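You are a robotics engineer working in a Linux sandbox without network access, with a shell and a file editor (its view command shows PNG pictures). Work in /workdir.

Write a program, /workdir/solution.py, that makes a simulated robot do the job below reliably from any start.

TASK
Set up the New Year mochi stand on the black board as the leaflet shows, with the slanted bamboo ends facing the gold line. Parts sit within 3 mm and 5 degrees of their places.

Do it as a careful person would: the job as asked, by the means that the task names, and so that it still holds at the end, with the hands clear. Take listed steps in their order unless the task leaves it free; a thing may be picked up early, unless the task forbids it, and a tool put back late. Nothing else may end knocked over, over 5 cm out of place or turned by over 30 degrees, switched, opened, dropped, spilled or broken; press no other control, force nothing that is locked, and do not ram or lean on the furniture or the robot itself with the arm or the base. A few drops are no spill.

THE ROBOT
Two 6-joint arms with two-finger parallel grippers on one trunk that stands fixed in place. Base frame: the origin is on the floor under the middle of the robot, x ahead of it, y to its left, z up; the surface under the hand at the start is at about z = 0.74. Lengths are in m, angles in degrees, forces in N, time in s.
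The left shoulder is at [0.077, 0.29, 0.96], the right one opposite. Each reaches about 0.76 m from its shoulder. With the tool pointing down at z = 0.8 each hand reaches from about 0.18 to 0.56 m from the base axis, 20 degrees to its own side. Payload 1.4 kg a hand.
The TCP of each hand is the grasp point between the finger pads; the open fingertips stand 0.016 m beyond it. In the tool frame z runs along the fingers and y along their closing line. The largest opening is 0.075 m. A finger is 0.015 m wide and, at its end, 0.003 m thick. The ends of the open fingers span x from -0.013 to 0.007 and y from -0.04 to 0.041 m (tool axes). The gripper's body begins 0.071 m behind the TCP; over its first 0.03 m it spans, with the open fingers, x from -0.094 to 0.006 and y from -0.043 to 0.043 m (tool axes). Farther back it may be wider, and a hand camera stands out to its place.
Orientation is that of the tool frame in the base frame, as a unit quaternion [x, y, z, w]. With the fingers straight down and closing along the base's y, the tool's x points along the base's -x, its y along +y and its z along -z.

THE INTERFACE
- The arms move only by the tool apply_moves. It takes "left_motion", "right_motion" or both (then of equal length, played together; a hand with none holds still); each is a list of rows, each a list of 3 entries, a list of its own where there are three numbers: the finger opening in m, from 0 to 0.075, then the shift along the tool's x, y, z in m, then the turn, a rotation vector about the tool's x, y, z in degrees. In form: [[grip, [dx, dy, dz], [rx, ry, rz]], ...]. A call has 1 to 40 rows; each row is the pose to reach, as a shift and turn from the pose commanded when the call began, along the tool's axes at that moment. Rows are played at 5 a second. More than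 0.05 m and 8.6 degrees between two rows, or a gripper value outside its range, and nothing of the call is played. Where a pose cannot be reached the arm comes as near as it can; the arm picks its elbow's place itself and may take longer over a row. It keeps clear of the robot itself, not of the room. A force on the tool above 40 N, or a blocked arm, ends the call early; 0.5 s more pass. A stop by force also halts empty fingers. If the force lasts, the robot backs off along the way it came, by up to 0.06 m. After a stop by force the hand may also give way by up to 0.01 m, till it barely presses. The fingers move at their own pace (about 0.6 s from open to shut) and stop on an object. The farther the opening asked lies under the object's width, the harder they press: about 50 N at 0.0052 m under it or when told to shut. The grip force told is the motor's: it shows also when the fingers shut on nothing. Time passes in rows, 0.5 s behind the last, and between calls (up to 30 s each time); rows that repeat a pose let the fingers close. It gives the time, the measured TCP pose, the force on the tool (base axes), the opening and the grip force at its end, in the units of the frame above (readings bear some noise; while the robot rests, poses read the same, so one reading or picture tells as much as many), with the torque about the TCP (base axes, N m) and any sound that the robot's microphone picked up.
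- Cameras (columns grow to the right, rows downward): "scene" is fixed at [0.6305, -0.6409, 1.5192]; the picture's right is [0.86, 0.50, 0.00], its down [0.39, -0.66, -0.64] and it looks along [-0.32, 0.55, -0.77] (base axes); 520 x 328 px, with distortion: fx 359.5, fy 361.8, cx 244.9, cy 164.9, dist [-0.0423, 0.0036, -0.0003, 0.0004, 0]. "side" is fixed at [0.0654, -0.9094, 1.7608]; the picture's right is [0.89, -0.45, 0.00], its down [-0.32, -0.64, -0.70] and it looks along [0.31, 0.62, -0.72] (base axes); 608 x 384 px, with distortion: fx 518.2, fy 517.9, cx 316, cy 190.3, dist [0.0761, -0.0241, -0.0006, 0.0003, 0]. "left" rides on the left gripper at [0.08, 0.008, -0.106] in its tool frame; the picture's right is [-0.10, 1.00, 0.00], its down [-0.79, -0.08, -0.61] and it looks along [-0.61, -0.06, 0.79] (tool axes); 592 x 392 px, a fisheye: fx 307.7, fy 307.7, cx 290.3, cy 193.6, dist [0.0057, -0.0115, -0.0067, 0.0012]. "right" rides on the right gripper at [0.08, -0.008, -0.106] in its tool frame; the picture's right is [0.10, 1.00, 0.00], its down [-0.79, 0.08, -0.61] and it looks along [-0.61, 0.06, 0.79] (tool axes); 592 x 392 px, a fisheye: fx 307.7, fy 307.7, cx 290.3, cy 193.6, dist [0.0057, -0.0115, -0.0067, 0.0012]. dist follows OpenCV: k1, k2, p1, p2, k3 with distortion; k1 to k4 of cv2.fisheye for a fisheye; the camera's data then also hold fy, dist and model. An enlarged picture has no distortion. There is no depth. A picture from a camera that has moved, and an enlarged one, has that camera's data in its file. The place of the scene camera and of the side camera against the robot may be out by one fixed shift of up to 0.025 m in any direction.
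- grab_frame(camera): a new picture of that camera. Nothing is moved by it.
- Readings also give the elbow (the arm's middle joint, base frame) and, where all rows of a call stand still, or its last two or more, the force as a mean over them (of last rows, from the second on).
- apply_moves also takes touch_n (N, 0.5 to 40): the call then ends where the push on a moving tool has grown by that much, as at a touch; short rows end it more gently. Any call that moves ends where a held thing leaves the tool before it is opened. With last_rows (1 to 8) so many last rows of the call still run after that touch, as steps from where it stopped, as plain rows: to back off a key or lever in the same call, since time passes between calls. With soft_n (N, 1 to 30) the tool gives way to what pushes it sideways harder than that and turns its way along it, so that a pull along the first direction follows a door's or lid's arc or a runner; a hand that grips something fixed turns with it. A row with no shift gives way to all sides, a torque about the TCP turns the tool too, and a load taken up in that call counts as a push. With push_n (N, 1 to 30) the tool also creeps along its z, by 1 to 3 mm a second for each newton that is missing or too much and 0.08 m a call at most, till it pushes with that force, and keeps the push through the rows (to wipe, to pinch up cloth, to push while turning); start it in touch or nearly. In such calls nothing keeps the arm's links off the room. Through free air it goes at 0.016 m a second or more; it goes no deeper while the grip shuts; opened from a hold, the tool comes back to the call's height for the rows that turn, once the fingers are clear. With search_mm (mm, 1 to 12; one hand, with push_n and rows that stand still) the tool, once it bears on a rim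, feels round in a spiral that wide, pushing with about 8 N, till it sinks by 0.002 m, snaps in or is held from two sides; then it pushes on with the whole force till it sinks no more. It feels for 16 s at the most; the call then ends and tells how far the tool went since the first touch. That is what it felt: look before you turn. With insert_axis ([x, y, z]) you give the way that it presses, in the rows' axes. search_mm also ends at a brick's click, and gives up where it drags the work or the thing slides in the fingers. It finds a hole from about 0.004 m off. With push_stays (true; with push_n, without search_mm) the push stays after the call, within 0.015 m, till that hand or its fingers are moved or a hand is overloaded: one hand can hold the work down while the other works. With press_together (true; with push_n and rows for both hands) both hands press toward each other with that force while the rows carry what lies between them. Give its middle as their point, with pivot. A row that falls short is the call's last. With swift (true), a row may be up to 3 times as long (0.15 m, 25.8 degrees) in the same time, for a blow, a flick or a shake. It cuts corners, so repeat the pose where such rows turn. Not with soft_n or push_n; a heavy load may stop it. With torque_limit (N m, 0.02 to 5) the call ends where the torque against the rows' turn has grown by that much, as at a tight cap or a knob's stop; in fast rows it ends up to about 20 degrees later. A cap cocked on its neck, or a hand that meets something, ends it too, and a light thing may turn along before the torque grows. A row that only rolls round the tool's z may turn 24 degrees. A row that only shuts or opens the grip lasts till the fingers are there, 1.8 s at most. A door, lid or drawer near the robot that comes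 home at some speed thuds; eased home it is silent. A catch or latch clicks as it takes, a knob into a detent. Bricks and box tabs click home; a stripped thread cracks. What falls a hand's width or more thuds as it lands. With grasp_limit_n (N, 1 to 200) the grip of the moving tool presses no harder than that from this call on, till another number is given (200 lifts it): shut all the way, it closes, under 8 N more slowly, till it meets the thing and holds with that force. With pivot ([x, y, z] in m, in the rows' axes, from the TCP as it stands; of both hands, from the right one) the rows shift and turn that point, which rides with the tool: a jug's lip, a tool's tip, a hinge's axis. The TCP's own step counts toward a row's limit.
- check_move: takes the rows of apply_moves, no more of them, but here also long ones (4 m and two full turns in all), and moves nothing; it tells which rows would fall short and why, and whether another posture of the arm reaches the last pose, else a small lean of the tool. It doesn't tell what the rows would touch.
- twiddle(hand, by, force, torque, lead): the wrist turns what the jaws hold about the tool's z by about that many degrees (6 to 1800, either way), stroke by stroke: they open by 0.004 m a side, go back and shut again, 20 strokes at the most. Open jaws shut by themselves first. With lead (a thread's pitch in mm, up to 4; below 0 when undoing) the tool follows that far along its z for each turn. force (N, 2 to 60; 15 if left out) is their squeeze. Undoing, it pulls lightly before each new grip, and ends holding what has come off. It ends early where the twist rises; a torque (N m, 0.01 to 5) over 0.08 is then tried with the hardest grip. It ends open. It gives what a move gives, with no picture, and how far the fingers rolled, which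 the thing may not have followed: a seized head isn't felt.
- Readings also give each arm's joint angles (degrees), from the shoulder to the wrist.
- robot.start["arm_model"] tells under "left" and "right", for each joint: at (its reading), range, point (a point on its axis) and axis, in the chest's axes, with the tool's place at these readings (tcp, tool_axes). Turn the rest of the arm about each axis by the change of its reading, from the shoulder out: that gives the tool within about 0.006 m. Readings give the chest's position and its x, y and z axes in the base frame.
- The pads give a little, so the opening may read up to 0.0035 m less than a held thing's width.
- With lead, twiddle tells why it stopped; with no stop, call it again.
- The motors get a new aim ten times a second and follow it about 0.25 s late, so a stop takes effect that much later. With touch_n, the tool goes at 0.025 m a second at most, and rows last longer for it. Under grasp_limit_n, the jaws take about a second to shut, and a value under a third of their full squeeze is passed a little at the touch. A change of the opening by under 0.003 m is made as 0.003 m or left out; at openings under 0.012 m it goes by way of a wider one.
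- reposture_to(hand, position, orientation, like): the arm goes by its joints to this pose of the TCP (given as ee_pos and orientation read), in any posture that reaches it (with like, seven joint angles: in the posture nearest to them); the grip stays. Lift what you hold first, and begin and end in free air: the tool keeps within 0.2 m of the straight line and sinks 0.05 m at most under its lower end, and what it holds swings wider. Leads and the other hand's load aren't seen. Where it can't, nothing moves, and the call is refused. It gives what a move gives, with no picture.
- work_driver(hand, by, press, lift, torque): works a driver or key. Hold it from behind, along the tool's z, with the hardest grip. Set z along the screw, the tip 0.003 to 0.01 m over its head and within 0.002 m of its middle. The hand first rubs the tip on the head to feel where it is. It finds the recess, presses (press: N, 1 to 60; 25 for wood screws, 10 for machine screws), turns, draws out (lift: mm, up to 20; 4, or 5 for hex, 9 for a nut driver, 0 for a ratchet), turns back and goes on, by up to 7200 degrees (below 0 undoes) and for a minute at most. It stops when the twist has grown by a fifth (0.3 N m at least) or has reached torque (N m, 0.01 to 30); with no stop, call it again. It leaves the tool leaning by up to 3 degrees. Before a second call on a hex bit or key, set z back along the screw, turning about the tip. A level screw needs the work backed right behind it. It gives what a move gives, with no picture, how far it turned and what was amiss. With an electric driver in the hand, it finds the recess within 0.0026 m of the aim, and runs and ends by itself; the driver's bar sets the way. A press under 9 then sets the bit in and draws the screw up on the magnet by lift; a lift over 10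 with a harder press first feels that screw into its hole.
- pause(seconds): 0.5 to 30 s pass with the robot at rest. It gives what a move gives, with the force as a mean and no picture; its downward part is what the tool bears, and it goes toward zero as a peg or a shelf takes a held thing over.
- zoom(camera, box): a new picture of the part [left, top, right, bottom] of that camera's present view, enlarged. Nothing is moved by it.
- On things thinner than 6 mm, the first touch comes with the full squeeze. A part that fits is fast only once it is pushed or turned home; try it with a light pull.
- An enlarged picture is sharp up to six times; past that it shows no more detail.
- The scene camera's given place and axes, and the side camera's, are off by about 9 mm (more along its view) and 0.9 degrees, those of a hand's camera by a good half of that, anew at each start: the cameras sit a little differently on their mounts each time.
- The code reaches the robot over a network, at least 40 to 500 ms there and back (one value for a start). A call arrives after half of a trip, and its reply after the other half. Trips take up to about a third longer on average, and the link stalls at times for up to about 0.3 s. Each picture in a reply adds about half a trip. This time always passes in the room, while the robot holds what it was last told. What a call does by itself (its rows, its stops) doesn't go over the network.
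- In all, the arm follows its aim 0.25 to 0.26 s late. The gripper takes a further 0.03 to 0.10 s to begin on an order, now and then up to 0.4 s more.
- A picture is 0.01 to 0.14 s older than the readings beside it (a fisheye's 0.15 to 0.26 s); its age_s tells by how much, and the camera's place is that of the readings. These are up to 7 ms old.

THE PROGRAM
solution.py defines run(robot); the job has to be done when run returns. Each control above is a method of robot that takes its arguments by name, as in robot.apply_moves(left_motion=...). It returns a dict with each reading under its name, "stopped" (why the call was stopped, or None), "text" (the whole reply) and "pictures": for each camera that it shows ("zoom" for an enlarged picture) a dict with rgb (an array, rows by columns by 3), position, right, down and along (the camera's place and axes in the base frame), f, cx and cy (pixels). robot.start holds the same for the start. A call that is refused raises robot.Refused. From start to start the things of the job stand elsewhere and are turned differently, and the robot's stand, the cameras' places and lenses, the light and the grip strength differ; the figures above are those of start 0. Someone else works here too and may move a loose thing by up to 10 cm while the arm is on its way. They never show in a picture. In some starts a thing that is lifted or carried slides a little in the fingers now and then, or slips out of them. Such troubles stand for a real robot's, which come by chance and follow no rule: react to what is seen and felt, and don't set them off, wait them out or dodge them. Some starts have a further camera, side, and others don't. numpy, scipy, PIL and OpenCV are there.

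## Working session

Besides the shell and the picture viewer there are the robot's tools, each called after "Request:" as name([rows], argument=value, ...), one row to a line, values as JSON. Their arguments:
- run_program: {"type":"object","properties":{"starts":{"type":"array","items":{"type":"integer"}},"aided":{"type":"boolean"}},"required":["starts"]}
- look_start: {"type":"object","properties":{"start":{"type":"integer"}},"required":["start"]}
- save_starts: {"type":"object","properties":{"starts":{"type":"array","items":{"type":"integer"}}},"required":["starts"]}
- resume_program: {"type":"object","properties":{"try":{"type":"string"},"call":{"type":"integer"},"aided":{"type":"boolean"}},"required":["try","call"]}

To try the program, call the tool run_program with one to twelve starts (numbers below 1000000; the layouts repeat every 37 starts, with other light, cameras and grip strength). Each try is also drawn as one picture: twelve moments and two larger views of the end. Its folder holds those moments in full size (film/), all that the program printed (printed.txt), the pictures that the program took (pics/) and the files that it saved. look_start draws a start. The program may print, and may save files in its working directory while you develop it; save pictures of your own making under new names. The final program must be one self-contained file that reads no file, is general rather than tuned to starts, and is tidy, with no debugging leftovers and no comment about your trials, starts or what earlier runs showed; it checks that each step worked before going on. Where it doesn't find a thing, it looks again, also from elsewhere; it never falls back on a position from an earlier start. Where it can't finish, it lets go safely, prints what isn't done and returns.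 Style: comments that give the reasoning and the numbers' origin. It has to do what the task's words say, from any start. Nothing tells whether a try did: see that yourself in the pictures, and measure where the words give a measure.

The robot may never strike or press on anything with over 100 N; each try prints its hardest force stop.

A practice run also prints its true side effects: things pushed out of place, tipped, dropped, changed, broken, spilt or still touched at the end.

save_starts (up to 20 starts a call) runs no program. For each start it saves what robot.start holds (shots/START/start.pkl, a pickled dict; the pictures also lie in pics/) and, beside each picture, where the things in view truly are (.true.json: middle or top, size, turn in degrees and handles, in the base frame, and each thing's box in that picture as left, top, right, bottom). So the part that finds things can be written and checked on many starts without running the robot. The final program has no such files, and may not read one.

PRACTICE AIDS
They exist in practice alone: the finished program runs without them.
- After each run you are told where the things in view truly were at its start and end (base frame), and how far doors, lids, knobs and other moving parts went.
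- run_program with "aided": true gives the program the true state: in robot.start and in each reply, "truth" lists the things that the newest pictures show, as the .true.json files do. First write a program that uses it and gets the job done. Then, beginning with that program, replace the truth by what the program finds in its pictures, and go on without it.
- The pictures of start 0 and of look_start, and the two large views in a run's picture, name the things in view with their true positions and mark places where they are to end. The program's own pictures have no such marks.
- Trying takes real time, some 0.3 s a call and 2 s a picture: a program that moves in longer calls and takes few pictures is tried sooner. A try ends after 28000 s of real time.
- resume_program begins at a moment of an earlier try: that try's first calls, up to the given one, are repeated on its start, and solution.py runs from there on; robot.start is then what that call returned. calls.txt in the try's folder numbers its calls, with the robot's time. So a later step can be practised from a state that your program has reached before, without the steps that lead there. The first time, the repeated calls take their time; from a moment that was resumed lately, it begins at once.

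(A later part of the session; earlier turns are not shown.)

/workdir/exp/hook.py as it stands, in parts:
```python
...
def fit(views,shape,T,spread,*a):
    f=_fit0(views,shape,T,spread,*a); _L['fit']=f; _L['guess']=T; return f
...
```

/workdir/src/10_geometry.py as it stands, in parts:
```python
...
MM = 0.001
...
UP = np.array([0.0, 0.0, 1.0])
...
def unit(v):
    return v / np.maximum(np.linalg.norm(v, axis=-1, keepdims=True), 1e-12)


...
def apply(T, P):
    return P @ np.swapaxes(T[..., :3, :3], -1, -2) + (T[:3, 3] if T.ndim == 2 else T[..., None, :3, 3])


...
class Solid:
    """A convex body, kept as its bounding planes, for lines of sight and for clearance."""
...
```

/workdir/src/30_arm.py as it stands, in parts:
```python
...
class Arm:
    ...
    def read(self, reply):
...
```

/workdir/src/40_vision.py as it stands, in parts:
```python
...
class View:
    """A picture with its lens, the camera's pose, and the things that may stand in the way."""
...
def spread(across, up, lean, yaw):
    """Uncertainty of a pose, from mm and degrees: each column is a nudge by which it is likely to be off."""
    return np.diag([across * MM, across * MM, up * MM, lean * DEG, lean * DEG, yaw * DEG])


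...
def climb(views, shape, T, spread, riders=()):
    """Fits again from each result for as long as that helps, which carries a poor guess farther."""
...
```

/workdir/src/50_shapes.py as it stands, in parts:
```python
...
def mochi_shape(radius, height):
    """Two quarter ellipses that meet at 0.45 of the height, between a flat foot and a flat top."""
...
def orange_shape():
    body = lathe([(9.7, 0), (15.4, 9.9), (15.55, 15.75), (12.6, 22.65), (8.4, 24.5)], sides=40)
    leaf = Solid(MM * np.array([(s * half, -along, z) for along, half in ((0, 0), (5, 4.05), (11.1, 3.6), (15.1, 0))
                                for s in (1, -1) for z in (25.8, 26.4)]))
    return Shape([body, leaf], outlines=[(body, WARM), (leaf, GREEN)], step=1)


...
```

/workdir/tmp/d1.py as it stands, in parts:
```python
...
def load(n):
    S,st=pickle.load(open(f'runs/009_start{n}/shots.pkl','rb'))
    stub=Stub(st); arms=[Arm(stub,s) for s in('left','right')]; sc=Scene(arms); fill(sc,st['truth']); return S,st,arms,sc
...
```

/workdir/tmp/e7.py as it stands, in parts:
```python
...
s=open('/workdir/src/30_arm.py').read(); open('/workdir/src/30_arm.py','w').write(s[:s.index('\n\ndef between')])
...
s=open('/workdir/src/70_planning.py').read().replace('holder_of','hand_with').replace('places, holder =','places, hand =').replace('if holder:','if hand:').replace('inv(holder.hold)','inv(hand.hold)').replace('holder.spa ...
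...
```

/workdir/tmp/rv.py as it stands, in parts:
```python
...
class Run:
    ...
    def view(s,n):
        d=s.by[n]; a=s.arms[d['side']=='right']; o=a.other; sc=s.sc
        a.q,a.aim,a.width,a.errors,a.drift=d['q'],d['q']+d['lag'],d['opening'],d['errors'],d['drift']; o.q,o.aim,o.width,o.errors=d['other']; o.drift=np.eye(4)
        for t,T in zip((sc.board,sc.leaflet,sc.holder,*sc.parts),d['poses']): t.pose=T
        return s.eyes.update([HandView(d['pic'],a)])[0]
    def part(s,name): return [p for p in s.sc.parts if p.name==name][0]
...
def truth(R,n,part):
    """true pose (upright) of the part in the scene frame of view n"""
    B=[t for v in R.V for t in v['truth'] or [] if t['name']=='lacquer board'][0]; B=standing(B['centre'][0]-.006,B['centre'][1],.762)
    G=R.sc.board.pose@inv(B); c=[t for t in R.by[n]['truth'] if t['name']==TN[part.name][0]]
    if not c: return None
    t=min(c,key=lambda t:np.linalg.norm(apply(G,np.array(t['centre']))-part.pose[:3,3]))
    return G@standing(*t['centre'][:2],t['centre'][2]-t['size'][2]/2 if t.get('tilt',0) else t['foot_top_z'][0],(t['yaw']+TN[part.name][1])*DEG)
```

View /workdir/tmp/a.png

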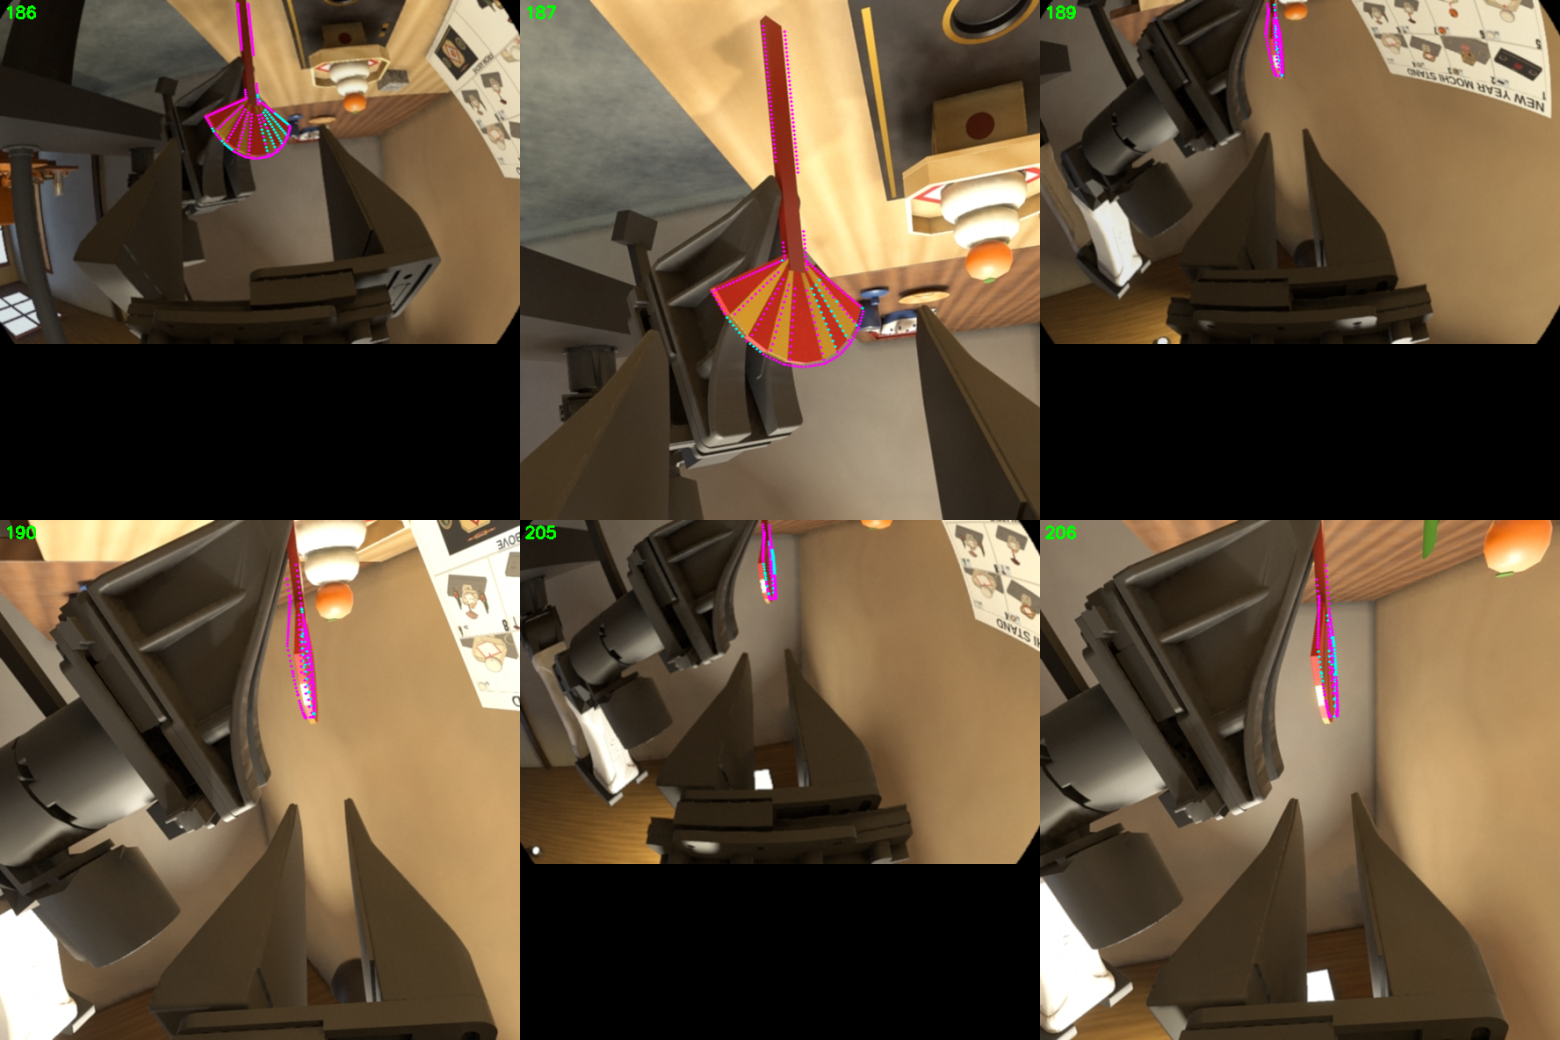

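```bash
cd /workdir && cat > tmp/z2.py <<'E'
# soft parts: in-hand error, miss at release, result
import re,sys,glob,numpy as np
for name in sys.argv[2:]:
  rows=[]
  for d in sorted(sum((glob.glob('runs/%s_start*'%r) for r in sys.argv[1].split(',')),[])):
    L=open(d+'/log.txt').read().split('\n'); cur=None
    for i,l in enumerate(L):
        if l.startswith('PLAN'): cur=l; first=None
        if cur and cur.startswith('PLAN '+name) and 'SEATED' in l and '-22.0]' not in cur:
            ms=[m for m in L[:i] if 'measure '+name in m][-1]; nx=[m for m in L[i:i+8] if 'measure '+name in m]
            if not nx or 'est-truth' not in ms or 'est-truth' not in nx[0]: continue
            et=lambda m:[float(x.strip('z')) for x in m.split('est-truth')[1].split()[:3]]
            v=lambda m:[float(x) for x in m.split('[')[1].split('|')[0].split()]
            true=np.array(v(nx[0]))-et(nx[0]); e=np.array(et(ms)); s=np.array(v(l))
            rel=true-(s-e)
            rows.append(np.r_[e,s,rel[:2],true[:2],et(nx[0])[:2]])
            f=lambda a:' '.join('%4.1f'%x for x in a)
            print('%-7s'%d[5:].replace('_start',':'),name[:3],cur.split()[-8 if 'held' not in cur else -9][:0],'lean',cur.split('>')[1].split('/')[0].strip().rjust(2),'| inhand',f(e),'| miss',f(s),'| release',f(rel[:2]),'| true',f(true[:2]),'| chk err',f(et(nx[0])[:2]),'| z %.1f'%(s[2]-e[2]))
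  rows=np.array(rows); print('mean',rows.mean(0).round(1)); print('sd  ',rows.std(0).round(1))
E
python3 tmp/z2.py 022,023 "large mochi" "small mochi" orange
```

```text
022:18  lar  lean 29 | inhand  1.4  0.0  0.4 | miss  0.6 -0.2  0.2 | release  1.5 -0.5 | true  0.7 -0.7 | chk err -0.1  0.4 | z -0.2
022:2   lar  lean 29 | inhand  1.6  0.1 -0.5 | miss  0.9 -0.6  0.5 | release  2.1  0.5 | true  1.4 -0.2 | chk err -0.1 -0.2 | z 1.0
022:3   lar  lean 19 | inhand -0.4 -0.2  0.8 | miss -0.0  0.6  0.3 | release -0.5 -2.6 | true -0.1 -1.8 | chk err -0.4  0.5 | z -0.5
022:4   lar  lean 10 | inhand  1.1 -0.1  0.1 | miss -0.7 -0.5  3.9 | release -0.1 -2.5 | true -1.9 -2.9 | chk err -0.1  0.5 | z 3.8
022:4   lar  lean 19 | inhand  2.5  0.2  1.0 | miss -0.7 -0.4  0.3 | release  3.6  0.2 | true  0.4 -0.4 | chk err -0.7  0.7 | z -0.7
022:5   lar  lean 29 | inhand  1.4  0.2 -0.3 | miss -0.1 -0.4  0.5 | release  2.4  0.4 | true  0.9 -0.2 | chk err -0.2 -0.1 | z 0.8
022:6   lar  lean 40 | inhand  0.9  0.3  0.7 | miss  1.1 -1.1 -0.3 | release  2.4 -0.7 | true  2.6 -2.1 | chk err -0.5  0.8 | z -1.0
022:6   lar  lean 29 | inhand -0.4  0.5  0.5 | miss -0.0 -0.3  0.4 | release  1.5 -2.3 | true  1.9 -3.1 | chk err -0.7  0.7 | z -0.1
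022:6   lar  lean 29 | inhand  0.4  0.9  1.2 | miss  1.0  0.2  0.1 | release  1.3  0.4 | true  1.9 -0.3 | chk err -0.7  1.1 | z -1.1
022:7   lar  lean 19 | inhand  2.9  0.2 -1.5 | miss  0.1  0.4  2.6 | release  3.8  0.5 | true  1.0  0.7 | chk err  0.2  0.1 | z 4.1
022:7   lar  lean 19 | inhand  0.4  0.7  0.9 | miss  0.9 -0.3  0.2 | release  0.6  0.7 | true  1.1 -0.3 | chk err -0.2 -0.1 | z -0.7
022:8   lar  lean 29 | inhand  0.7 -1.2  2.6 | miss  0.0  0.1  0.4 | release  0.1 -2.1 | true -0.6 -0.8 | chk err  0.4 -0.2 | z -2.2
022:9   lar  lean 29 | inhand  1.4 -0.1  1.9 | miss  0.2 -0.3  3.6 | release  0.8 -0.9 | true -0.4 -1.1 | chk err  0.1  0.3 | z 1.7
023:0   lar  lean 19 | inhand  0.5 -0.4  0.5 | miss  1.1  0.7  0.6 | release  1.4 -0.2 | true  2.0  0.9 | chk err -0.7 -0.2 | z 0.1
023:16  lar  lean 40 | inhand -0.1 -0.0  1.2 | miss  0.5 -0.1  1.3 | release  0.0 -0.7 | true  0.6 -0.8 | chk err  0.0  0.5 | z 0.1
023:18  lar  lean 29 | inhand -0.8  0.6  1.1 | miss  0.1 -0.2  0.6 | release -0.3  0.9 | true  0.6  0.1 | chk err -0.5 -0.2 | z -0.5
023:2   lar  lean 29 | inhand  0.9  0.3  0.7 | miss  0.1 -0.4  0.0 | release  2.5 -0.1 | true  1.7 -0.8 | chk err -0.5  0.6 | z -0.7
023:3   lar  lean 24 | inhand -1.3 -0.6  1.5 | miss -0.3  1.0  0.5 | release -0.1  0.8 | true  0.9  2.4 | chk err -1.0  0.2 | z -1.0
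023:3   lar  lean 29 | inhand  2.4 -0.4 -0.3 | miss -1.3 -1.1  0.5 | release  3.5  0.0 | true -0.2 -0.7 | chk err -1.1 -0.1 | z 0.8
023:5   lar  lean 29 | inhand  2.0 -0.1 -0.2 | miss  0.5  0.1 -0.2 | release  2.4 -0.3 | true  0.9 -0.1 | chk err -0.3  0.4 | z 0.0
023:8   lar  lean 40 | inhand  3.1  0.5  0.6 | miss  0.1  0.5  3.9 | release  1.7 -0.4 | true -1.3 -0.4 | chk err  0.1 -0.2 | z 3.3
023:9   lar  lean 29 | inhand -0.2  1.8 -0.1 | miss -0.5 -0.0  1.6 | release  1.3  0.1 | true  1.0 -1.7 | chk err -0.0 -0.4 | z 1.7
023:9   lar  lean 19 | inhand  1.0  0.3 -0.5 | miss -0.8 -1.2  1.2 | release  3.0  0.8 | true  1.2 -0.7 | chk err -1.0 -0.4 | z 1.7
mean [ 0.9  0.2  0.5  0.1 -0.2  1.   1.5 -0.3  0.7 -0.7 -0.3  0.2]
sd   [1.1 0.6 0.9 0.6 0.6 1.2 1.3 1.1 1.1 1.2 0.4 0.4]
022:18  sma  lean 29 | inhand  2.0 -0.8 -0.4 | miss  0.2 -0.5  0.5 | release  1.5 -1.4 | true -0.3 -1.1 | chk err -0.3  0.9 | z 0.9
022:2   sma  lean 29 | inhand  0.4 -1.1  1.4 | miss -0.2 -0.0  1.3 | release -0.2 -0.7 | true -0.8  0.4 | chk err -0.1 -0.6 | z -0.1
022:3   sma  lean 29 | inhand  0.6  1.3 -0.1 | miss  0.2  0.6  0.1 | release  0.9  1.9 | true  0.5  1.2 | chk err -0.7 -0.1 | z 0.2
022:4   sma  lean 19 | inhand  2.3  1.8 -0.6 | miss -0.1 -0.1  0.2 | release  1.3  1.9 | true -1.1  0.0 | chk err -0.1 -0.7 | z 0.8
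022:5   sma  lean 29 | inhand  0.0  0.8  0.6 | miss -0.7  0.1  3.4 | release  1.8  0.1 | true  1.1 -0.6 | chk err -0.8  0.1 | z 2.8
022:6   sma  lean 29 | inhand  1.0  2.3  0.0 | miss -0.6 -0.2  2.2 | release  1.7  2.0 | true  0.1 -0.5 | chk err -0.4  0.1 | z 2.2
022:7   sma  lean 19 | inhand  2.5  1.8  0.1 | miss -0.6 -0.0 -0.1 | release  1.3  1.0 | true -1.8 -0.8 | chk err  0.4 -0.6 | z -0.2
022:7   sma  lean 19 | inhand  3.4  0.4 -1.1 | miss  0.4 -0.3  3.8 | release  3.4 -0.2 | true  0.4 -0.9 | chk err  0.0 -0.1 | z 4.9
022:8   sma  lean 19 | inhand  0.4  0.8  0.3 | miss  0.3  0.0  4.5 | release  0.0  0.4 | true -0.1 -0.4 | chk err  0.3 -0.1 | z 4.2
022:9   sma  lean 19 | inhand  2.4  1.5 -0.5 | miss  0.3  0.0 -0.4 | release  2.0  1.9 | true -0.1  0.4 | chk err  0.2 -1.1 | z 0.1
023:0   sma  lean 19 | inhand  0.3  0.7  0.3 | miss -0.5 -0.6 -0.1 | release  1.3  1.0 | true  0.5 -0.3 | chk err -1.2 -0.6 | z -0.4
023:16  sma  lean 19 | inhand  1.2  1.3 -0.5 | miss -0.0 -0.4  3.6 | release  0.8  1.1 | true -0.4 -0.6 | chk err -0.1 -0.3 | z 4.1
023:18  sma  lean 29 | inhand  0.9 -1.2  0.6 | miss -0.5 -0.0  3.4 | release  0.6 -0.6 | true -0.8  0.6 | chk err  0.2  0.2 | z 2.8
023:2   sma  lean 29 | inhand  2.1  1.5  0.1 | miss -0.1  0.2  2.5 | release  1.4  1.4 | true -0.8  0.1 | chk err -0.5 -0.4 | z 2.4
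023:3   sma  lean 29 | inhand -0.4 -0.6  1.4 | miss -0.7 -0.7 -0.1 | release  1.2 -0.1 | true  0.9 -0.2 | chk err -1.1 -0.5 | z -1.5
023:5   sma  lean 29 | inhand -1.4  0.1  2.1 | miss  1.3  0.4  0.1 | release -0.7 -0.4 | true  2.0 -0.1 | chk err -1.1 -0.2 | z -2.0
023:8   sma  lean 19 | inhand  1.6  1.3  1.0 | miss -0.5  0.6  4.5 | release  0.7  0.9 | true -1.4  0.2 | chk err  0.1  0.1 | z 3.5
023:9   sma  lean 40 | inhand  2.0 -0.8  0.5 | miss  0.2 -0.3  1.7 | release  2.4 -0.9 | true  0.6 -0.4 | chk err  0.2  0.1 | z 1.2
mean [ 1.2  0.6  0.3 -0.1 -0.1  1.7  1.2  0.5 -0.1 -0.2 -0.3 -0.2]
sd   [1.2 1.1 0.8 0.5 0.4 1.7 0.9 1.1 0.9 0.6 0.5 0.4]
022:18  ora  lean 40 | inhand  0.1  0.1  1.1 | miss  1.3 -0.5  3.2 | release  1.0  0.8 | true  2.2  0.2 | chk err -0.1 -0.1 | z 2.1
022:2   ora  lean 29 | inhand  0.8 -0.0 -0.4 | miss  1.3  0.3  5.6 | release  0.3  2.7 | true  0.8  3.0 | chk err  0.7  0.3 | z 6.0
022:2   ora  lean 29 | inhand  1.2  0.5  0.1 | miss  0.6 -0.5  4.2 | release  0.3  0.8 | true -0.3 -0.2 | chk err  1.5 -0.1 | z 4.1
022:3   ora  lean 19 | inhand -0.7  1.0  0.3 | miss  0.1  0.3  3.9 | release  0.4  0.4 | true  1.2 -0.3 | chk err -0.1  1.2 | z 3.6
022:4   ora  lean 29 | inhand  0.1  0.7  0.2 | miss  0.7 -0.6  4.6 | release -0.2  0.3 | true  0.4 -1.0 | chk err  0.5  0.5 | z 4.4
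022:6   ora  lean 40 | inhand  0.4  0.1  0.7 | miss -0.6  0.3  5.5 | release -0.1  1.6 | true -1.1  1.8 | chk err -0.2  0.9 | z 4.8
022:6   ora  lean 29 | inhand  1.0  1.7  0.5 | miss  0.5  0.1  3.6 | release  1.1  0.1 | true  0.6 -1.5 | chk err  0.2  0.6 | z 3.1
022:7   ora  lean  0 | inhand  0.7  0.5 -1.4 | miss -0.3 -0.0  3.6 | release -0.8  0.6 | true -1.8  0.1 | chk err  0.8  0.3 | z 5.0
022:8   ora  lean 10 | inhand  1.5  1.9 -0.7 | miss -0.7 -0.3  0.6 | release  0.9  0.6 | true -1.3 -1.6 | chk err  0.8  0.9 | z 1.3
022:9   ora  lean 19 | inhand  1.0 -0.5  0.2 | miss -0.1  0.4  4.4 | release  0.8  0.7 | true -0.3  1.6 | chk err  1.3 -0.5 | z 4.2
023:0   ora  lean  0 | inhand  1.4 -1.5 -2.1 | miss  0.5 -0.3  3.8 | release -0.0 -1.0 | true -0.9  0.2 | chk err  0.8 -0.3 | z 5.9
023:16  ora  lean 10 | inhand  1.6  0.1 -2.4 | miss -0.3  0.4  4.1 | release  0.8 -0.6 | true -1.1 -0.3 | chk err  1.4  0.7 | z 6.5
023:18  ora  lean 40 | inhand -0.1  0.2  0.0 | miss  0.2 -0.4  2.4 | release  3.3 -0.4 | true  3.6 -1.0 | chk err  0.3  0.4 | z 2.4
023:18  ora  lean 40 | inhand  0.8 -0.4 -0.3 | miss  0.4  0.1  1.4 | release  0.9 -0.6 | true  0.5 -0.1 | chk err -0.0  0.2 | z 1.7
023:2   ora  lean 29 | inhand  1.4  1.8  0.1 | miss -0.3 -0.0  2.7 | release  1.8  1.2 | true  0.1 -0.6 | chk err  0.8  1.0 | z 2.6
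023:3   ora  lean 19 | inhand  0.9  0.6 -1.3 | miss  0.2 -0.1  2.1 | release  3.0  1.0 | true  2.3  0.3 | chk err -0.6  0.3 | z 3.4
023:3   ora  lean 29 | inhand  0.4 -0.1 -0.2 | miss -0.5  0.4  2.0 | release  0.4  1.0 | true -0.5  1.5 | chk err -0.5  0.2 | z 2.2
023:3   ora  lean 29 | inhand -0.3 -0.8 -0.1 | miss  0.5 -0.5  2.0 | release -2.2 -2.0 | true -1.4 -1.7 | chk err -0.3  0.1 | z 2.1
023:3   ora  lean 29 | inhand -0.7  0.1 -0.6 | miss  0.2  0.2  2.0 | release -0.5  0.5 | true  0.4  0.6 | chk err -0.2  0.5 | z 2.6
023:5   ora  lean 19 | inhand  0.5 -0.1 -2.1 | miss -0.1 -0.5  0.2 | release  1.1  0.5 | true  0.5  0.1 | chk err  1.2  0.2 | z 2.3
023:5   ora  lean 29 | inhand -0.5  0.2  0.4 | miss  0.3  0.5  5.3 | release  0.8 -0.2 | true  1.6  0.1 | chk err -0.6  0.3 | z 4.9
023:8   ora  lean 10 | inhand  2.0  2.3  0.1 | miss  1.2  0.9  0.2 | release  1.6  0.1 | true  0.8 -1.3 | chk err  0.9  0.7 | z 0.1
023:8   ora  lean 19 | inhand  1.9  0.4 -1.0 | miss -0.1 -0.3  4.5 | release  0.6 -0.3 | true -1.4 -1.0 | chk err  1.8  0.7 | z 5.5
023:9   ora  lean 19 | inhand  0.8  0.4 -0.6 | miss -0.2  0.2  3.7 | release  2.5 -1.3 | true  1.5 -1.5 | chk err  0.5  0.2 | z 4.3
023:9   ora  lean 19 | inhand  1.2  0.4 -0.8 | miss -0.2 -0.2  2.7 | release  1.8  0.1 | true  0.4 -0.5 | chk err  0.5  0.3 | z 3.5
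mean [ 0.7  0.4 -0.4  0.2 -0.   3.1  0.8  0.3  0.3 -0.1  0.5  0.4]
sd   [0.8 0.8 0.9 0.5 0.4 1.5 1.2 0.9 1.3 1.1 0.7 0.4]
```

```bash
cd /workdir && export PYTHONPATH=$PYTHONPATH:/workdir/tmp && cat > tmp/z3.py <<'E'
# checks after release: error along / across the line of sight, against the elevation of the view
from rv import *
import re
def cases(runs,name):
    for d in sorted(sum((glob.glob('/workdir/runs/%s_start*'%r) for r in runs),[])):
        L=open(d+'/log.txt').read().split('\n'); R=None
        for i,l in enumerate(L):
            if 'MISPLACED '+name in l and 'measure '+name in L[i-1] and any('SEATED' in m for m in L[i-5:i]):
                R=R or Run(d.split('/')[-1]); yield d.split('/')[-1],R,int(re.search(r'@(\d+)',L[i-1])[1])
if __name__=='__main__':
  C=[]
  for name in ('orange','small mochi','large mochi'):
    for d,R,n in cases(('022','023'),name):
        v=R.view(n); p=R.part(name); T=truth(R,n,p)
        v.screens=[s for s in v.screens if s[0] is not p.shape]; v.arm=v.other_arm=None; v.blurred={0:v.blurred[0]}
        C.append((name,d,n,dict(rgb=v.rgb,f=v.f[0],fy=v.f[1],cx=v.centre[0],cy=v.centre[1]),v.camera,[(None,*s[1:]) for s in v.screens],p.pose,T,R.sc.board.pose))
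  import pickle
  pickle.dump([(a,b,c,pic,cam,[(T,[x.points for x in S],g) for _,T,S,g in scr],P,T0,B) for a,b,c,pic,cam,scr,P,T0,B in C],open('tmp/checks.pkl','wb')); print(len(C))
E
python3 tmp/z3.py; cat > tmp/z4.py <<'E'
from rv import *
C=pickle.load(open('tmp/checks.pkl','rb'))
def views(name):
    for a,d,n,pic,cam,scr,P,T0,B in C:
        if a==name: yield d,n,View(pic,cam,[(None,T,[Solid(x) for x in S],g) for T,S,g in scr]),P,T0,B
def ev(V,shape,sp,h,show=False):
    rows=[]
    for d,n,v,P,T0,B in V:
        f=fit([v],shape,climb([v],shape,P,sp).pose,sp/2); m=apply(f.pose,h*UP); e=(m-apply(T0,h*UP))/MM; e[2]=(m[2]-h-P[2,3])/MM
        s=unit(m-v.eye); fw=unit(s*(1,1,0)); rows.append([np.degrees(np.arcsin(-s[2])),e@fw,e@np.cross(UP,fw),e[2],e@s,f.quality])
        if show: print(d,n,np.round(rows[-1],1))
    r=np.array(rows); A=np.c_[np.ones(len(r)),(r[:,0]-35)/10]
    print('mean',r.mean(0).round(2),'sd',r.std(0).round(2),'slope/10deg',np.linalg.lstsq(A,r[:,1:5],rcond=None)[0][1].round(2))
if __name__=='__main__':
  for name,shape,h in (('orange',orange_shape(),.013),('small mochi',mochi_shape(22,19),.0095),('large mochi',mochi_shape(29,23),.0115)):
    V=list(views(name)); print(name,len(V))
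    for up in 1.5,.5,.2: ev(V,shape,spread(2,up,1.5,3),h,show=name=='orange' and up==1.5)
E
python3 tmp/z4.py
```

```text
66
orange 25
022_start18 156 [32.7 -0.1 -0.1 -0.3  0.1  0.9]
022_start2 161 [36.8  0.6 -0.4  0.4  0.3  0.9]
022_start2 179 [38.1  0.7 -1.3  0.   0.5  0.9]
022_start3 164 [44.6  0.4  1.2 -0.1  0.3  0.8]
022_start4 163 [36.4  0.4 -0.5  0.5  0.   0.9]
022_start6 184 [25.9  0.1  0.9 -0.2  0.2  0.8]
022_start6 206 [36.8 -0.4  0.5 -0.3 -0.2  0.9]
022_start7 185 [61.7 -0.4 -0.8 -1.2  0.9  1. ]
022_start8 178 [56.1  1.2 -0.3  0.1  0.6  0.8]
022_start9 139 [45.8  1.1 -0.9  0.1  0.6  0.8]
023_start0 255 [62.3  1.3  1.2 -0.5  1.1  1. ]
023_start16 133 [52.6  1.2  1.  -0.8  1.4  0.9]
023_start18 164 [34.2  0.4  0.3 -0.6  0.7  0.9]
023_start18 183 [28.7 -0.1  0.1 -0.  -0.1  1. ]
023_start2 170 [36.8  1.3 -0.2 -0.2  1.2  0.9]
023_start3 174 [44.4 -0.5  0.5 -0.2 -0.2  0.8]
023_start3 193 [39.5 -0.4  0.4 -0.2 -0.2  0.9]
023_start3 217 [35.6 -0.2 -0.2  0.2 -0.3  0.9]
023_start3 239 [38.7  0.3  0.4 -0.   0.2  0.8]
023_start5 153 [81.5  0.2  1.2  0.   0.   1. ]
023_start5 175 [38.4 -0.4  0.5 -0.6  0.   0.8]
023_start8 158 [55.5  1.1 -0.4  0.3  0.4  0.9]
023_start8 177 [46.3  1.6  1.1 -0.8  1.6  0.8]
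023_start9 201 [44.2  0.6  0.  -0.2  0.5  0.8]
023_start9 221 [44.5  0.5  0.2 -0.5  0.7  0.8]
mean [43.93  0.42  0.17 -0.19  0.42  0.87] sd [12.01  0.63  0.68  0.38  0.5   0.07] slope/10deg [ 0.14  0.12 -0.06  0.12]
mean [43.93  0.34  0.17 -0.09  0.28  0.86] sd [12.01  0.65  0.68  0.22  0.43  0.07] slope/10deg [ 0.13  0.12 -0.03  0.09]
mean [43.92  0.27  0.17 -0.02  0.19  0.86] sd [12.01  0.74  0.68  0.05  0.5   0.07] slope/10deg [ 0.13  0.12 -0.01  0.08]
small mochi 18
mean [40.89 -0.37 -0.02  0.09 -0.35  0.89] sd [5.85 0.39 0.45 0.32 0.34 0.03] slope/10deg [ 0.12 -0.46  0.33 -0.1 ]
mean [40.87 -0.26 -0.01  0.04 -0.24  0.89] sd [5.85 0.46 0.46 0.22 0.32 0.03] slope/10deg [ 0.16 -0.47  0.25 -0.02]
mean [40.87 -0.22 -0.02  0.01 -0.19  0.89] sd [5.86 0.54 0.45 0.08 0.4  0.03] slope/10deg [ 0.3  -0.46  0.08  0.19]
large mochi 23
mean [39.53 -0.35  0.23 -0.09 -0.22  0.9 ] sd [6.39 0.37 0.41 0.25 0.35 0.04] slope/10deg [ 0.02 -0.08  0.16 -0.05]
mean [39.52 -0.32  0.26 -0.09 -0.2   0.91] sd [6.38 0.37 0.41 0.11 0.27 0.03] slope/10deg [ 0.16 -0.04  0.09  0.11]
mean [39.51 -0.39  0.26 -0.03 -0.29  0.9 ] sd [6.38 0.4  0.41 0.04 0.31 0.03] slope/10deg [ 0.24 -0.04  0.04  0.19]
```

```bash
cd /workdir && sed -n '/PLAN posy @279/,/INSPECT/p' runs/023_start9/log.txt | grep -v "^  board" | cut -c1-150;  sed -n '/PLAN posy @187/,/PLAN posy @209/p' runs/023_start16/log.txt | grep -v "^  board" | cut -c1-150; sed -n '/PLAN posy @241/,/PLAN posy @248/p' runs/023_start8/log.txt | grep -v "^  board" | cut -c1-150; grep -B6 -A3 "out of reach" runs/023_start8/log.txt | cut -c1-260
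```

```text
PLAN posy @279 t417 right cost 1.7 9/41  > 10/54 goal [-170.0, -19.0, -22.0] 
  measure posy @282 t427 q0.73 n531 [0.7 0.2 1.0 | -0.1 0.2 -0.3] est-truth 0.3 -0.1 z0.9 yaw 0.3 lean 0.1/0
  approach @283 t434 [0.1 1.1 10.2 | 0.1 -0.1 0.5]
  measure posy @285 t434 q0.81 n369 [-0.5 0.3 0.8 | -0.3 0.1 -0.1] est-truth 0.9 0.5 z1.8 yaw 0.3 lean 0.3/0
  nudge [0.6 0.7 9.2 | 0.4 -0.1 0.6]
  nudge [1.1 0.6 9.1 | 0.4 -0.3 0.3]
  grip @288 t439 0.0 -> 35.2 mm 26.4 N
  measure posy @292 t449 q0.77 n291 [1.5 1.1 0.8 | 1.7 -4.2 -0.6] est-truth -0.9 0.3 z3.4 yaw 1.1 lean 4.5/5
PLAN posy @292 t449 right cost 1.5 9/55 held > 9/55 goal [-170.0, -39.0, -22.0] 
  measure posy @295 t452 q0.76 n290 [-0.1 -0.0 -0.2 | -0.2 0.1 -0.2] est-truth -0.4 -0.6 z1.4 yaw 1.1 lean 0.2/1
  approach @296 t456 [-1.1 -0.4 -1.0 | -0.1 0.0 -0.0]
  SEATED [-1.1 -0.5 3.0 | -0.1 0.0 -0.0]
  grip @297 t457 50.0 -> 50.2 mm 0.0 N
  measure posy @300 t460 q0.73 n528 [-1.3 -0.4 0.9 | -0.0 0.3 -0.2] est-truth -0.4 0.2 z0.9 yaw 0.3 lean 0.3/0
PLAN posy @300 t460 left cost 0.5 40/53  > 40/55 goal [0.0, 98.0, -6.0] 
  measure posy @304 t475 q0.87 n486 [2.8 0.8 -0.3 | 0.2 -0.7 -0.1] est-truth 1.7 0.8 z0.6 yaw 0.2 lean 0.5/0
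  approach @305 t482 [3.4 -1.9 3.0 | -0.6 -0.5 0.3]
  measure posy @307 t482 q0.81 n357 [-0.7 0.2 -0.0 | -0.3 0.2 -0.2] est-truth 1.1 1.3 z0.6 yaw -0.0 lean 0.4/0
  nudge [-1.1 -1.1 -1.6 | 1.4 -0.8 0.5]
  grip @309 t485 0.0 -> 34.9 mm 21.4 N
  measure posy @313 t491 q0.78 n239 [0.7 -0.7 0.2 | -0.8 -0.4 0.0] est-truth 0.3 1.4 z1.0 yaw 0.2 lean 0.7/1
  approach @314 t494 [-0.1 1.9 -1.1 | 0.0 -0.1 0.1]
  nudge [-0.0 0.1 0.1 | -0.1 -0.7 -1.3]
  measure posy @318 t499 q0.80 n236 [-0.0 -0.3 -0.1 | 0.1 -0.0 -0.4] est-truth 0.1 1.0 z0.8 yaw -0.1 lean 0.2/1
  SEATED [1.3 -0.0 0.1 | 0.0 -0.2 -0.1]
  grip @319 t501 50.0 -> 49.9 mm 0.1 N
  measure posy @322 t505 q0.88 n484 [1.5 0.0 0.4 | -0.1 0.1 0.4] est-truth 0.4 0.2 z1.1 yaw -0.6 lean 0.1/0
  MISPLACED posy 0.48
INSPECT @322 t505
PLAN posy @187 t292 left cost 1.7 19/56  > 19/51 goal [-75.0, 259.0, -22.0] 
  measure posy @191 t305 q0.82 n384 [1.3 -0.1 1.4 | -0.0 -0.2 -1.2] est-truth 1.1 0.5 z1.1 yaw -1.1 lean 0.2/0
  approach @192 t311 [4.1 -5.3 8.3 | -0.8 -1.3 -0.6]
  measure posy @194 t311 q0.87 n305 [0.0 0.3 0.7 | 1.8 1.7 0.1] est-truth 0.7 0.2 z1.8 yaw -2.0 lean 2.3/3
  nudge [5.4 -3.9 7.8 | -2.2 -3.2 -1.3]
  nudge [6.4 -3.3 8.0 | -2.1 -3.6 -0.5]
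  grip @197 t316 0.0 -> 35.3 mm 20.8 N
  measure posy @201 t323 q0.76 n275 [0.8 -1.4 0.2 | 1.2 -1.0 0.6] est-truth 0.6 1.9 z1.6 yaw -1.6 lean 1.5/2
PLAN posy @201 t323 left cost 1.6 21/55 held > 23/51 goal [-77.0, 359.0, -22.0] 
  measure posy @204 t327 q0.82 n274 [-0.0 0.1 0.1 | -0.0 -0.0 0.5] est-truth 0.1 3.3 z1.7 yaw -1.6 lean 0.3/0
  approach @205 t330 [-0.8 1.7 -0.4 | 0.2 0.3 0.4]
  SEATED [-0.9 1.8 3.6 | 0.2 0.3 0.4]
  grip @206 t331 50.0 -> 50.4 mm 0.1 N
  measure posy @209 t334 q0.81 n383 [-1.2 2.5 1.1 | 0.5 -0.1 1.1] est-truth 0.1 2.7 z1.1 yaw -0.8 lean 0.5/0
PLAN posy @209 t334 left cost 0.5 40/40  > 40/58 goal [0.0, 98.0, -6.0] 
PLAN posy @241 t428 left cost 0.6 39/53  > 40/52 goal [0.0, 98.0, -6.0] 
  measure posy @245 t440 q0.59 n378 [1.1 5.4 4.4 | -1.1 0.7 125.2] est-truth 3.7 4.3 z4.0 yaw 127.4 lean 1.1/0
PLAN posy @245 t440 left cost 1.7 20/49  > 19/41 goal [-113.0, 218.0, -22.0] 
  measure posy @248 t447 q0.82 n392 [-1.2 1.3 3.1 | 1.7 -0.5 -127.2] est-truth 2.8 4.5 z7.0 yaw 0.1 lean 0.4/0
PLAN posy @248 t447 left cost 0.5 40/53  > 40/52 goal [0.0, 98.0, -6.0] 
  nudge [-1.3 -0.6 -1.0 | -0.5 -0.1 0.1]
  nudge [0.4 0.3 -1.3 | -0.4 -0.5 0.1]
  stir @37 t88 [0.4 1.1 -0.8 | 0.7 -0.3 0.3]
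  board True q1.00 n386 seen [-0.5 1.1 0.1 | 0.2 -0.1 0.1] drift [0.1 -0.3 0.0 | -0.1 0.0 -0.0]
  measure pedestal @39 t88 q0.86 n236 [0.1 0.2 1.1 | 0.3 -0.2 0.4] est-truth 0.8 0.1 z0.2 yaw 0.5 lean 0.8/1
  SEATED [1.0 0.4 0.2 | 0.6 -0.5 0.5]
   !! 40 right hand out of reach, approached as far as the arm can: row 1 (row 1: the arm can't take that pose from this posture; short by 0.0 m and 3.0 degrees)
  grip @40 t90 70.0 -> 69.5 mm 0.1 N
  board True q1.00 n444 seen [0.4 3.2 0.7 | 0.1 -0.2 0.3] drift [0.8 -1.5 0.2 | -0.1 0.0 -0.1]
  measure pedestal @43 t93 q0.93 n286 [0.7 0.7 -0.1 | -0.0 -0.2 -0.1] est-truth 0.5 0.7 z-0.1 yaw -0.1 lean 0.2/0
```

```bash
cd /workdir && export PYTHONPATH=$PYTHONPATH:/workdir/tmp && awk '/^--- (37|40|41) /{p=1} /^--- (38|42) /{p=0} p' runs/023_start8/calls_text.txt | grep -E "^---|right_(joint|contact)|reach" | cut -c1-200; sed -n 111,183p src/10_geometry.py; cat src/20_kinematics.py | sed -n 1,75p
```

```text
--- 37 apply_moves right_motion=19 rows, last [0.0, 0.0141, 0.0038, 0.0009, 0.5159, 1.8647, -1.5206]
right_contact_force: [0.1, -0.3, 5.0]
right_joint angles: [29.8, 38.6, 0.0, 97.6, 24.4, 99.2, 26.4]
--- 40 apply_moves right_motion=2 rows, last [0.07, 0.0, 0.0, 0.0, -0.0, -0.0, -0.0]
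right_contact_force: [1.1, 0.2, -0.4]
right_joint angles: [29.7, 38.5, 0.0, 97.6, 24.4, 99.3, 26.4]
right hand out of reach, approached as far as the arm can: row 1 (row 1: the arm can't take that pose from this posture; short by 0.0 m and 3.0 degrees)
--- 41 apply_moves right_motion=10 rows, last [0.07, -0.0238, 0.0074, -0.077, -0.7671, -2.3973, 0.674]
right_contact_force: [0.7, -0.2, -1.6]
right_joint angles: [31.5, 29.4, 0.0, 100.8, 29.6, 99.6, 27.8]
class Solid:
    """A convex body, kept as its bounding planes, for lines of sight and for clearance."""

    def __init__(self, points):
        hull = ConvexHull(np.asarray(points, float))
        self.points, self.faces = hull.points, hull.simplices
        self.face_planes, self.neighbours = hull.equations, hull.neighbors
        self.planes = hull.equations[np.unique(hull.equations.round(5), axis=0, return_index=True)[1]]
        self.low, self.high = self.points.min(0), self.points.max(0)

    def distance(self, P):
        """A lower bound of the distance to the body, negative inside."""
        beyond = np.linalg.norm(np.maximum(np.maximum(self.low - P, P - self.high), 0), axis=-1)
        planes = (P @ self.planes[:, :3].T + self.planes[:, 3]).max(-1)
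        return np.where(beyond > 0, np.maximum(planes, beyond), planes)

    def hides(self, eye, P, grow):
        """Which sight lines from eye to P pass through the body, grown by that much."""
        middle, radius = (self.low + self.high) / 2 - eye, np.linalg.norm(self.high - self.low) / 2 + 2 * abs(grow)
        hidden = (unit(P - eye) @ middle) ** 2 > middle @ middle - radius ** 2  # only lines through its bounding ball can
        if hidden.any():
            a = self.planes[:, :3] @ eye + self.planes[:, 3] - grow
            b = (P[hidden] - eye) @ self.planes[:, :3].T
            t = -a / np.where(np.abs(b) < 1e-12, 1e-12, b)
            hidden[hidden] = np.where(b <= -1e-12, t, 0).max(1, initial=0) < np.where(b > -1e-12, t, 1).min(1, initial=1)
        return hidden

    def outline(self, eye):
        """The edges between faces that turn toward the eye and faces that don't: ends and outward directions."""
        front = self.face_planes[:, :3] @ eye + self.face_planes[:, 3] > 0
        face, corner = np.nonzero(front[:, None] & ~front[self.neighbours])
        outward = unit(self.face_planes[face, :3] + self.face_planes[self.neighbours[face, corner], :3])
        return self.points[self.faces[face, (corner + 1) % 3]], self.points[self.faces[face, (corner + 2) % 3]], outward

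    def surface(self, step):
        """Points spread over the surface, about one step apart."""
        found = []
        for a, b, c in self.points[self.faces]:
            n = int(np.ceil(max(np.linalg.norm(a - b), np.linalg.norm(b - c), np.linalg.norm(a - c)) / step * 1.5))
            i, j = np.triu_indices(n + 1)
            found.append((np.outer(i, a) + np.outer(j - i, b) + np.outer(n - j, c)) / n)
        found = np.vstack(found)
        keep = np.unique(np.floor(found / step), axis=0, return_index=True)[1]
        return np.vstack([self.points[np.unique(self.faces)], found[keep]])


def cuboid(x, y, z):
    """A box from its three spans in mm."""
    return Solid(MM * np.array([(a, b, c) for a in x for b in y for c in z]))


def lathe(profile, centre=(0, 0), sides=12):
    """A round body about an upright axis, from (radius, height) pairs in mm."""
    angles = np.arange(sides) * 2 * np.pi / sides
    return Solid(MM * np.array([(centre[0] + r * np.cos(a), centre[1] + r * np.sin(a), z)
                                for r, z in profile for a in angles]))


def distances(points, needs, bodies):
    """For stacks of points that each need some room: the least distance to the table and to each body."""
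    x, y, z = (np.ascontiguousarray(c).ravel() for c in np.moveaxis(points, -1, 0))
    needs, count = np.broadcast_to(needs, points.shape[:-1]).ravel(), points.shape[-2]
    found = np.full((len(x) // count, len(bodies) + 1), FAR)
    found[:, 0] = np.minimum((z - TABLE_Z - needs).reshape(-1, count).min(1), FAR)
    for column, (T, solids) in enumerate(bodies, 1):
        corners = apply(T, np.vstack([solid.points for solid in solids]))
        low, high = corners.min(0) - FAR - needs.max(), corners.max(0) + FAR + needs.max()
        near = np.nonzero((y > low[1]) & (y < high[1]) & (z < high[2]) & (x > low[0]) & (x < high[0]))[0]
        local = apply(inv(T), np.c_[x[near], y[near], z[near]])
        for solid in solids:
            close = np.all(np.maximum(solid.low - local, local - solid.high) < (FAR + needs[near])[:, None], 1)
            np.minimum.at(found[:, column], near[close] // count, solid.distance(local[close]) - needs[near[close]])
    return found.reshape(points.shape[:-2] + (-1,))

# ---------------------------------------------------------------- the arm's kinematics and its errors

# Link lengths, worked out from robot.start["arm_model"].
SHOULDER_OUT, UPPER_ARM, FOREARM, WRIST_DROP = 0.020, 0.264, np.array([0.245, 0, 0.060]), 0.074
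WRIST_TO_TCP = np.array([0.044, 0, 0.1663])
JOINTS = [0, 1, 3, 4, 5, 6]  # the third of the seven readings is a dummy
FINGERS_DOWN = np.diag([-1.0, 1.0, -1.0])


class Kinematics:
    """Closed-form kinematics of one arm; every method takes stacks of joint vectors or poses."""

    def __init__(self, start, side):
        model = start["arm_model"][side]
        self.sign = 1 if side == "right" else -1
        self.base = np.array([*model["point"][0][:2], model["point"][1][2] + start["chest position"][2]])
        self.low, self.high = np.array(model["range"])[JOINTS].T * DEG

    def links(self, q):
        """The tool's pose, a point on each joint's axis, and the axes."""
        q1, q2, q3, q4, q5, q6 = np.moveaxis(q, -1, 0)
        plane = turn(2, self.sign * q1)
        pitched = plane @ turn(1, q2 + q3 + q4 - np.pi)
        shoulder = self.base + SHOULDER_OUT * plane[..., 0]
        elbow = shoulder + UPPER_ARM * (plane @ turn(1, q2))[..., 2]
        wrist = elbow + plane @ turn(1, q2 + q3 - np.pi / 2) @ FOREARM
        hand = wrist - WRIST_DROP * pitched[..., 2]
        R = pitched @ turn(0, self.sign * (np.pi / 2 - q5)) @ turn(2, -self.sign * q6) @ FINGERS_DOWN
        points = np.stack([shoulder * 0 + self.base, shoulder, elbow, wrist, hand, hand], -2)
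        axes = np.stack([self.sign * plane[..., 2], plane[..., 1], plane[..., 1], plane[..., 1],
                         -self.sign * pitched[..., 0], self.sign * R[..., 2]], -2)
        return pose(R, hand + R @ WRIST_TO_TCP), points, axes

    def forward(self, q):
        return self.links(q)[0]

    def jacobian(self, q, point):
        _, points, axes = self.links(q)
        return np.vstack([np.cross(axes, point - points).T, axes.T])

    def inverse(self, T):
        """Joint angles, elbow up; beyond reach the arm comes out straight, outside its range."""
        R = T[..., :3, :3]
        hand = T[..., :3, 3] - R @ WRIST_TO_TCP - self.base
        swing = np.arctan2(hand[..., 1], hand[..., 0])
        L = turn(2, -swing) @ R @ FINGERS_DOWN
        pitch = np.arctan2(L[..., 0, 2], L[..., 2, 2])
        side = -np.arcsin(np.clip(L[..., 1, 2], -1, 1))
        roll = np.arctan2(L[..., 1, 0], L[..., 1, 1])
        out = np.hypot(hand[..., 0], hand[..., 1]) - SHOULDER_OUT + WRIST_DROP * np.sin(pitch)
        high = hand[..., 2] + WRIST_DROP * np.cos(pitch)
        fore = np.linalg.norm(FOREARM)
        bend = np.arccos(np.clip((out ** 2 + high ** 2 - UPPER_ARM ** 2 - fore ** 2) / (2 * UPPER_ARM * fore), -1, 1))
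        q2 = np.arctan2(out, high) - np.arctan2(fore * np.sin(bend), UPPER_ARM + fore * np.cos(bend))
        q3 = bend + np.arctan2(FOREARM[2], FOREARM[0])
        q3 = np.where(bend > 0, q3, -1.0)
        return np.stack([self.sign * swing, q2, q3, pitch + np.pi - q2 - q3,
                         np.pi / 2 - self.sign * side, -self.sign * roll], -1)

    def room(self, q):
        """Least angle left to a joint's end, or to the straight elbow (14 degrees), where the arm is singular."""
        return np.minimum(np.minimum(q - self.low, self.high - q).min(-1), q[..., 2] - 20 * DEG)

    def weight_torque(self, q):
        """Torque of gravity at each joint, from rough link masses in kg; only its trend matters."""
        T, points, axes = self.links(q)
        middles = [(points[..., i, :] + points[..., i + 1, :]) / 2 for i in (1, 2, 3)]
        masses = zip((1.5, 1.0, 0.45, 0.4, 0.8), middles + [points[..., 5, :], T[..., :3, :] @ [-0.038, 0, -0.1, 1]])
        torque = np.zeros(np.shape(q))
        for n, (mass, centre) in enumerate(masses, 2):
            arms = centre[..., None, :] - points[..., :n, :]
            torque[..., :n] += (np.cross(arms, -9.81 * mass * UP) * axes[..., :n, :]).sum(-1)
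        return torque
```

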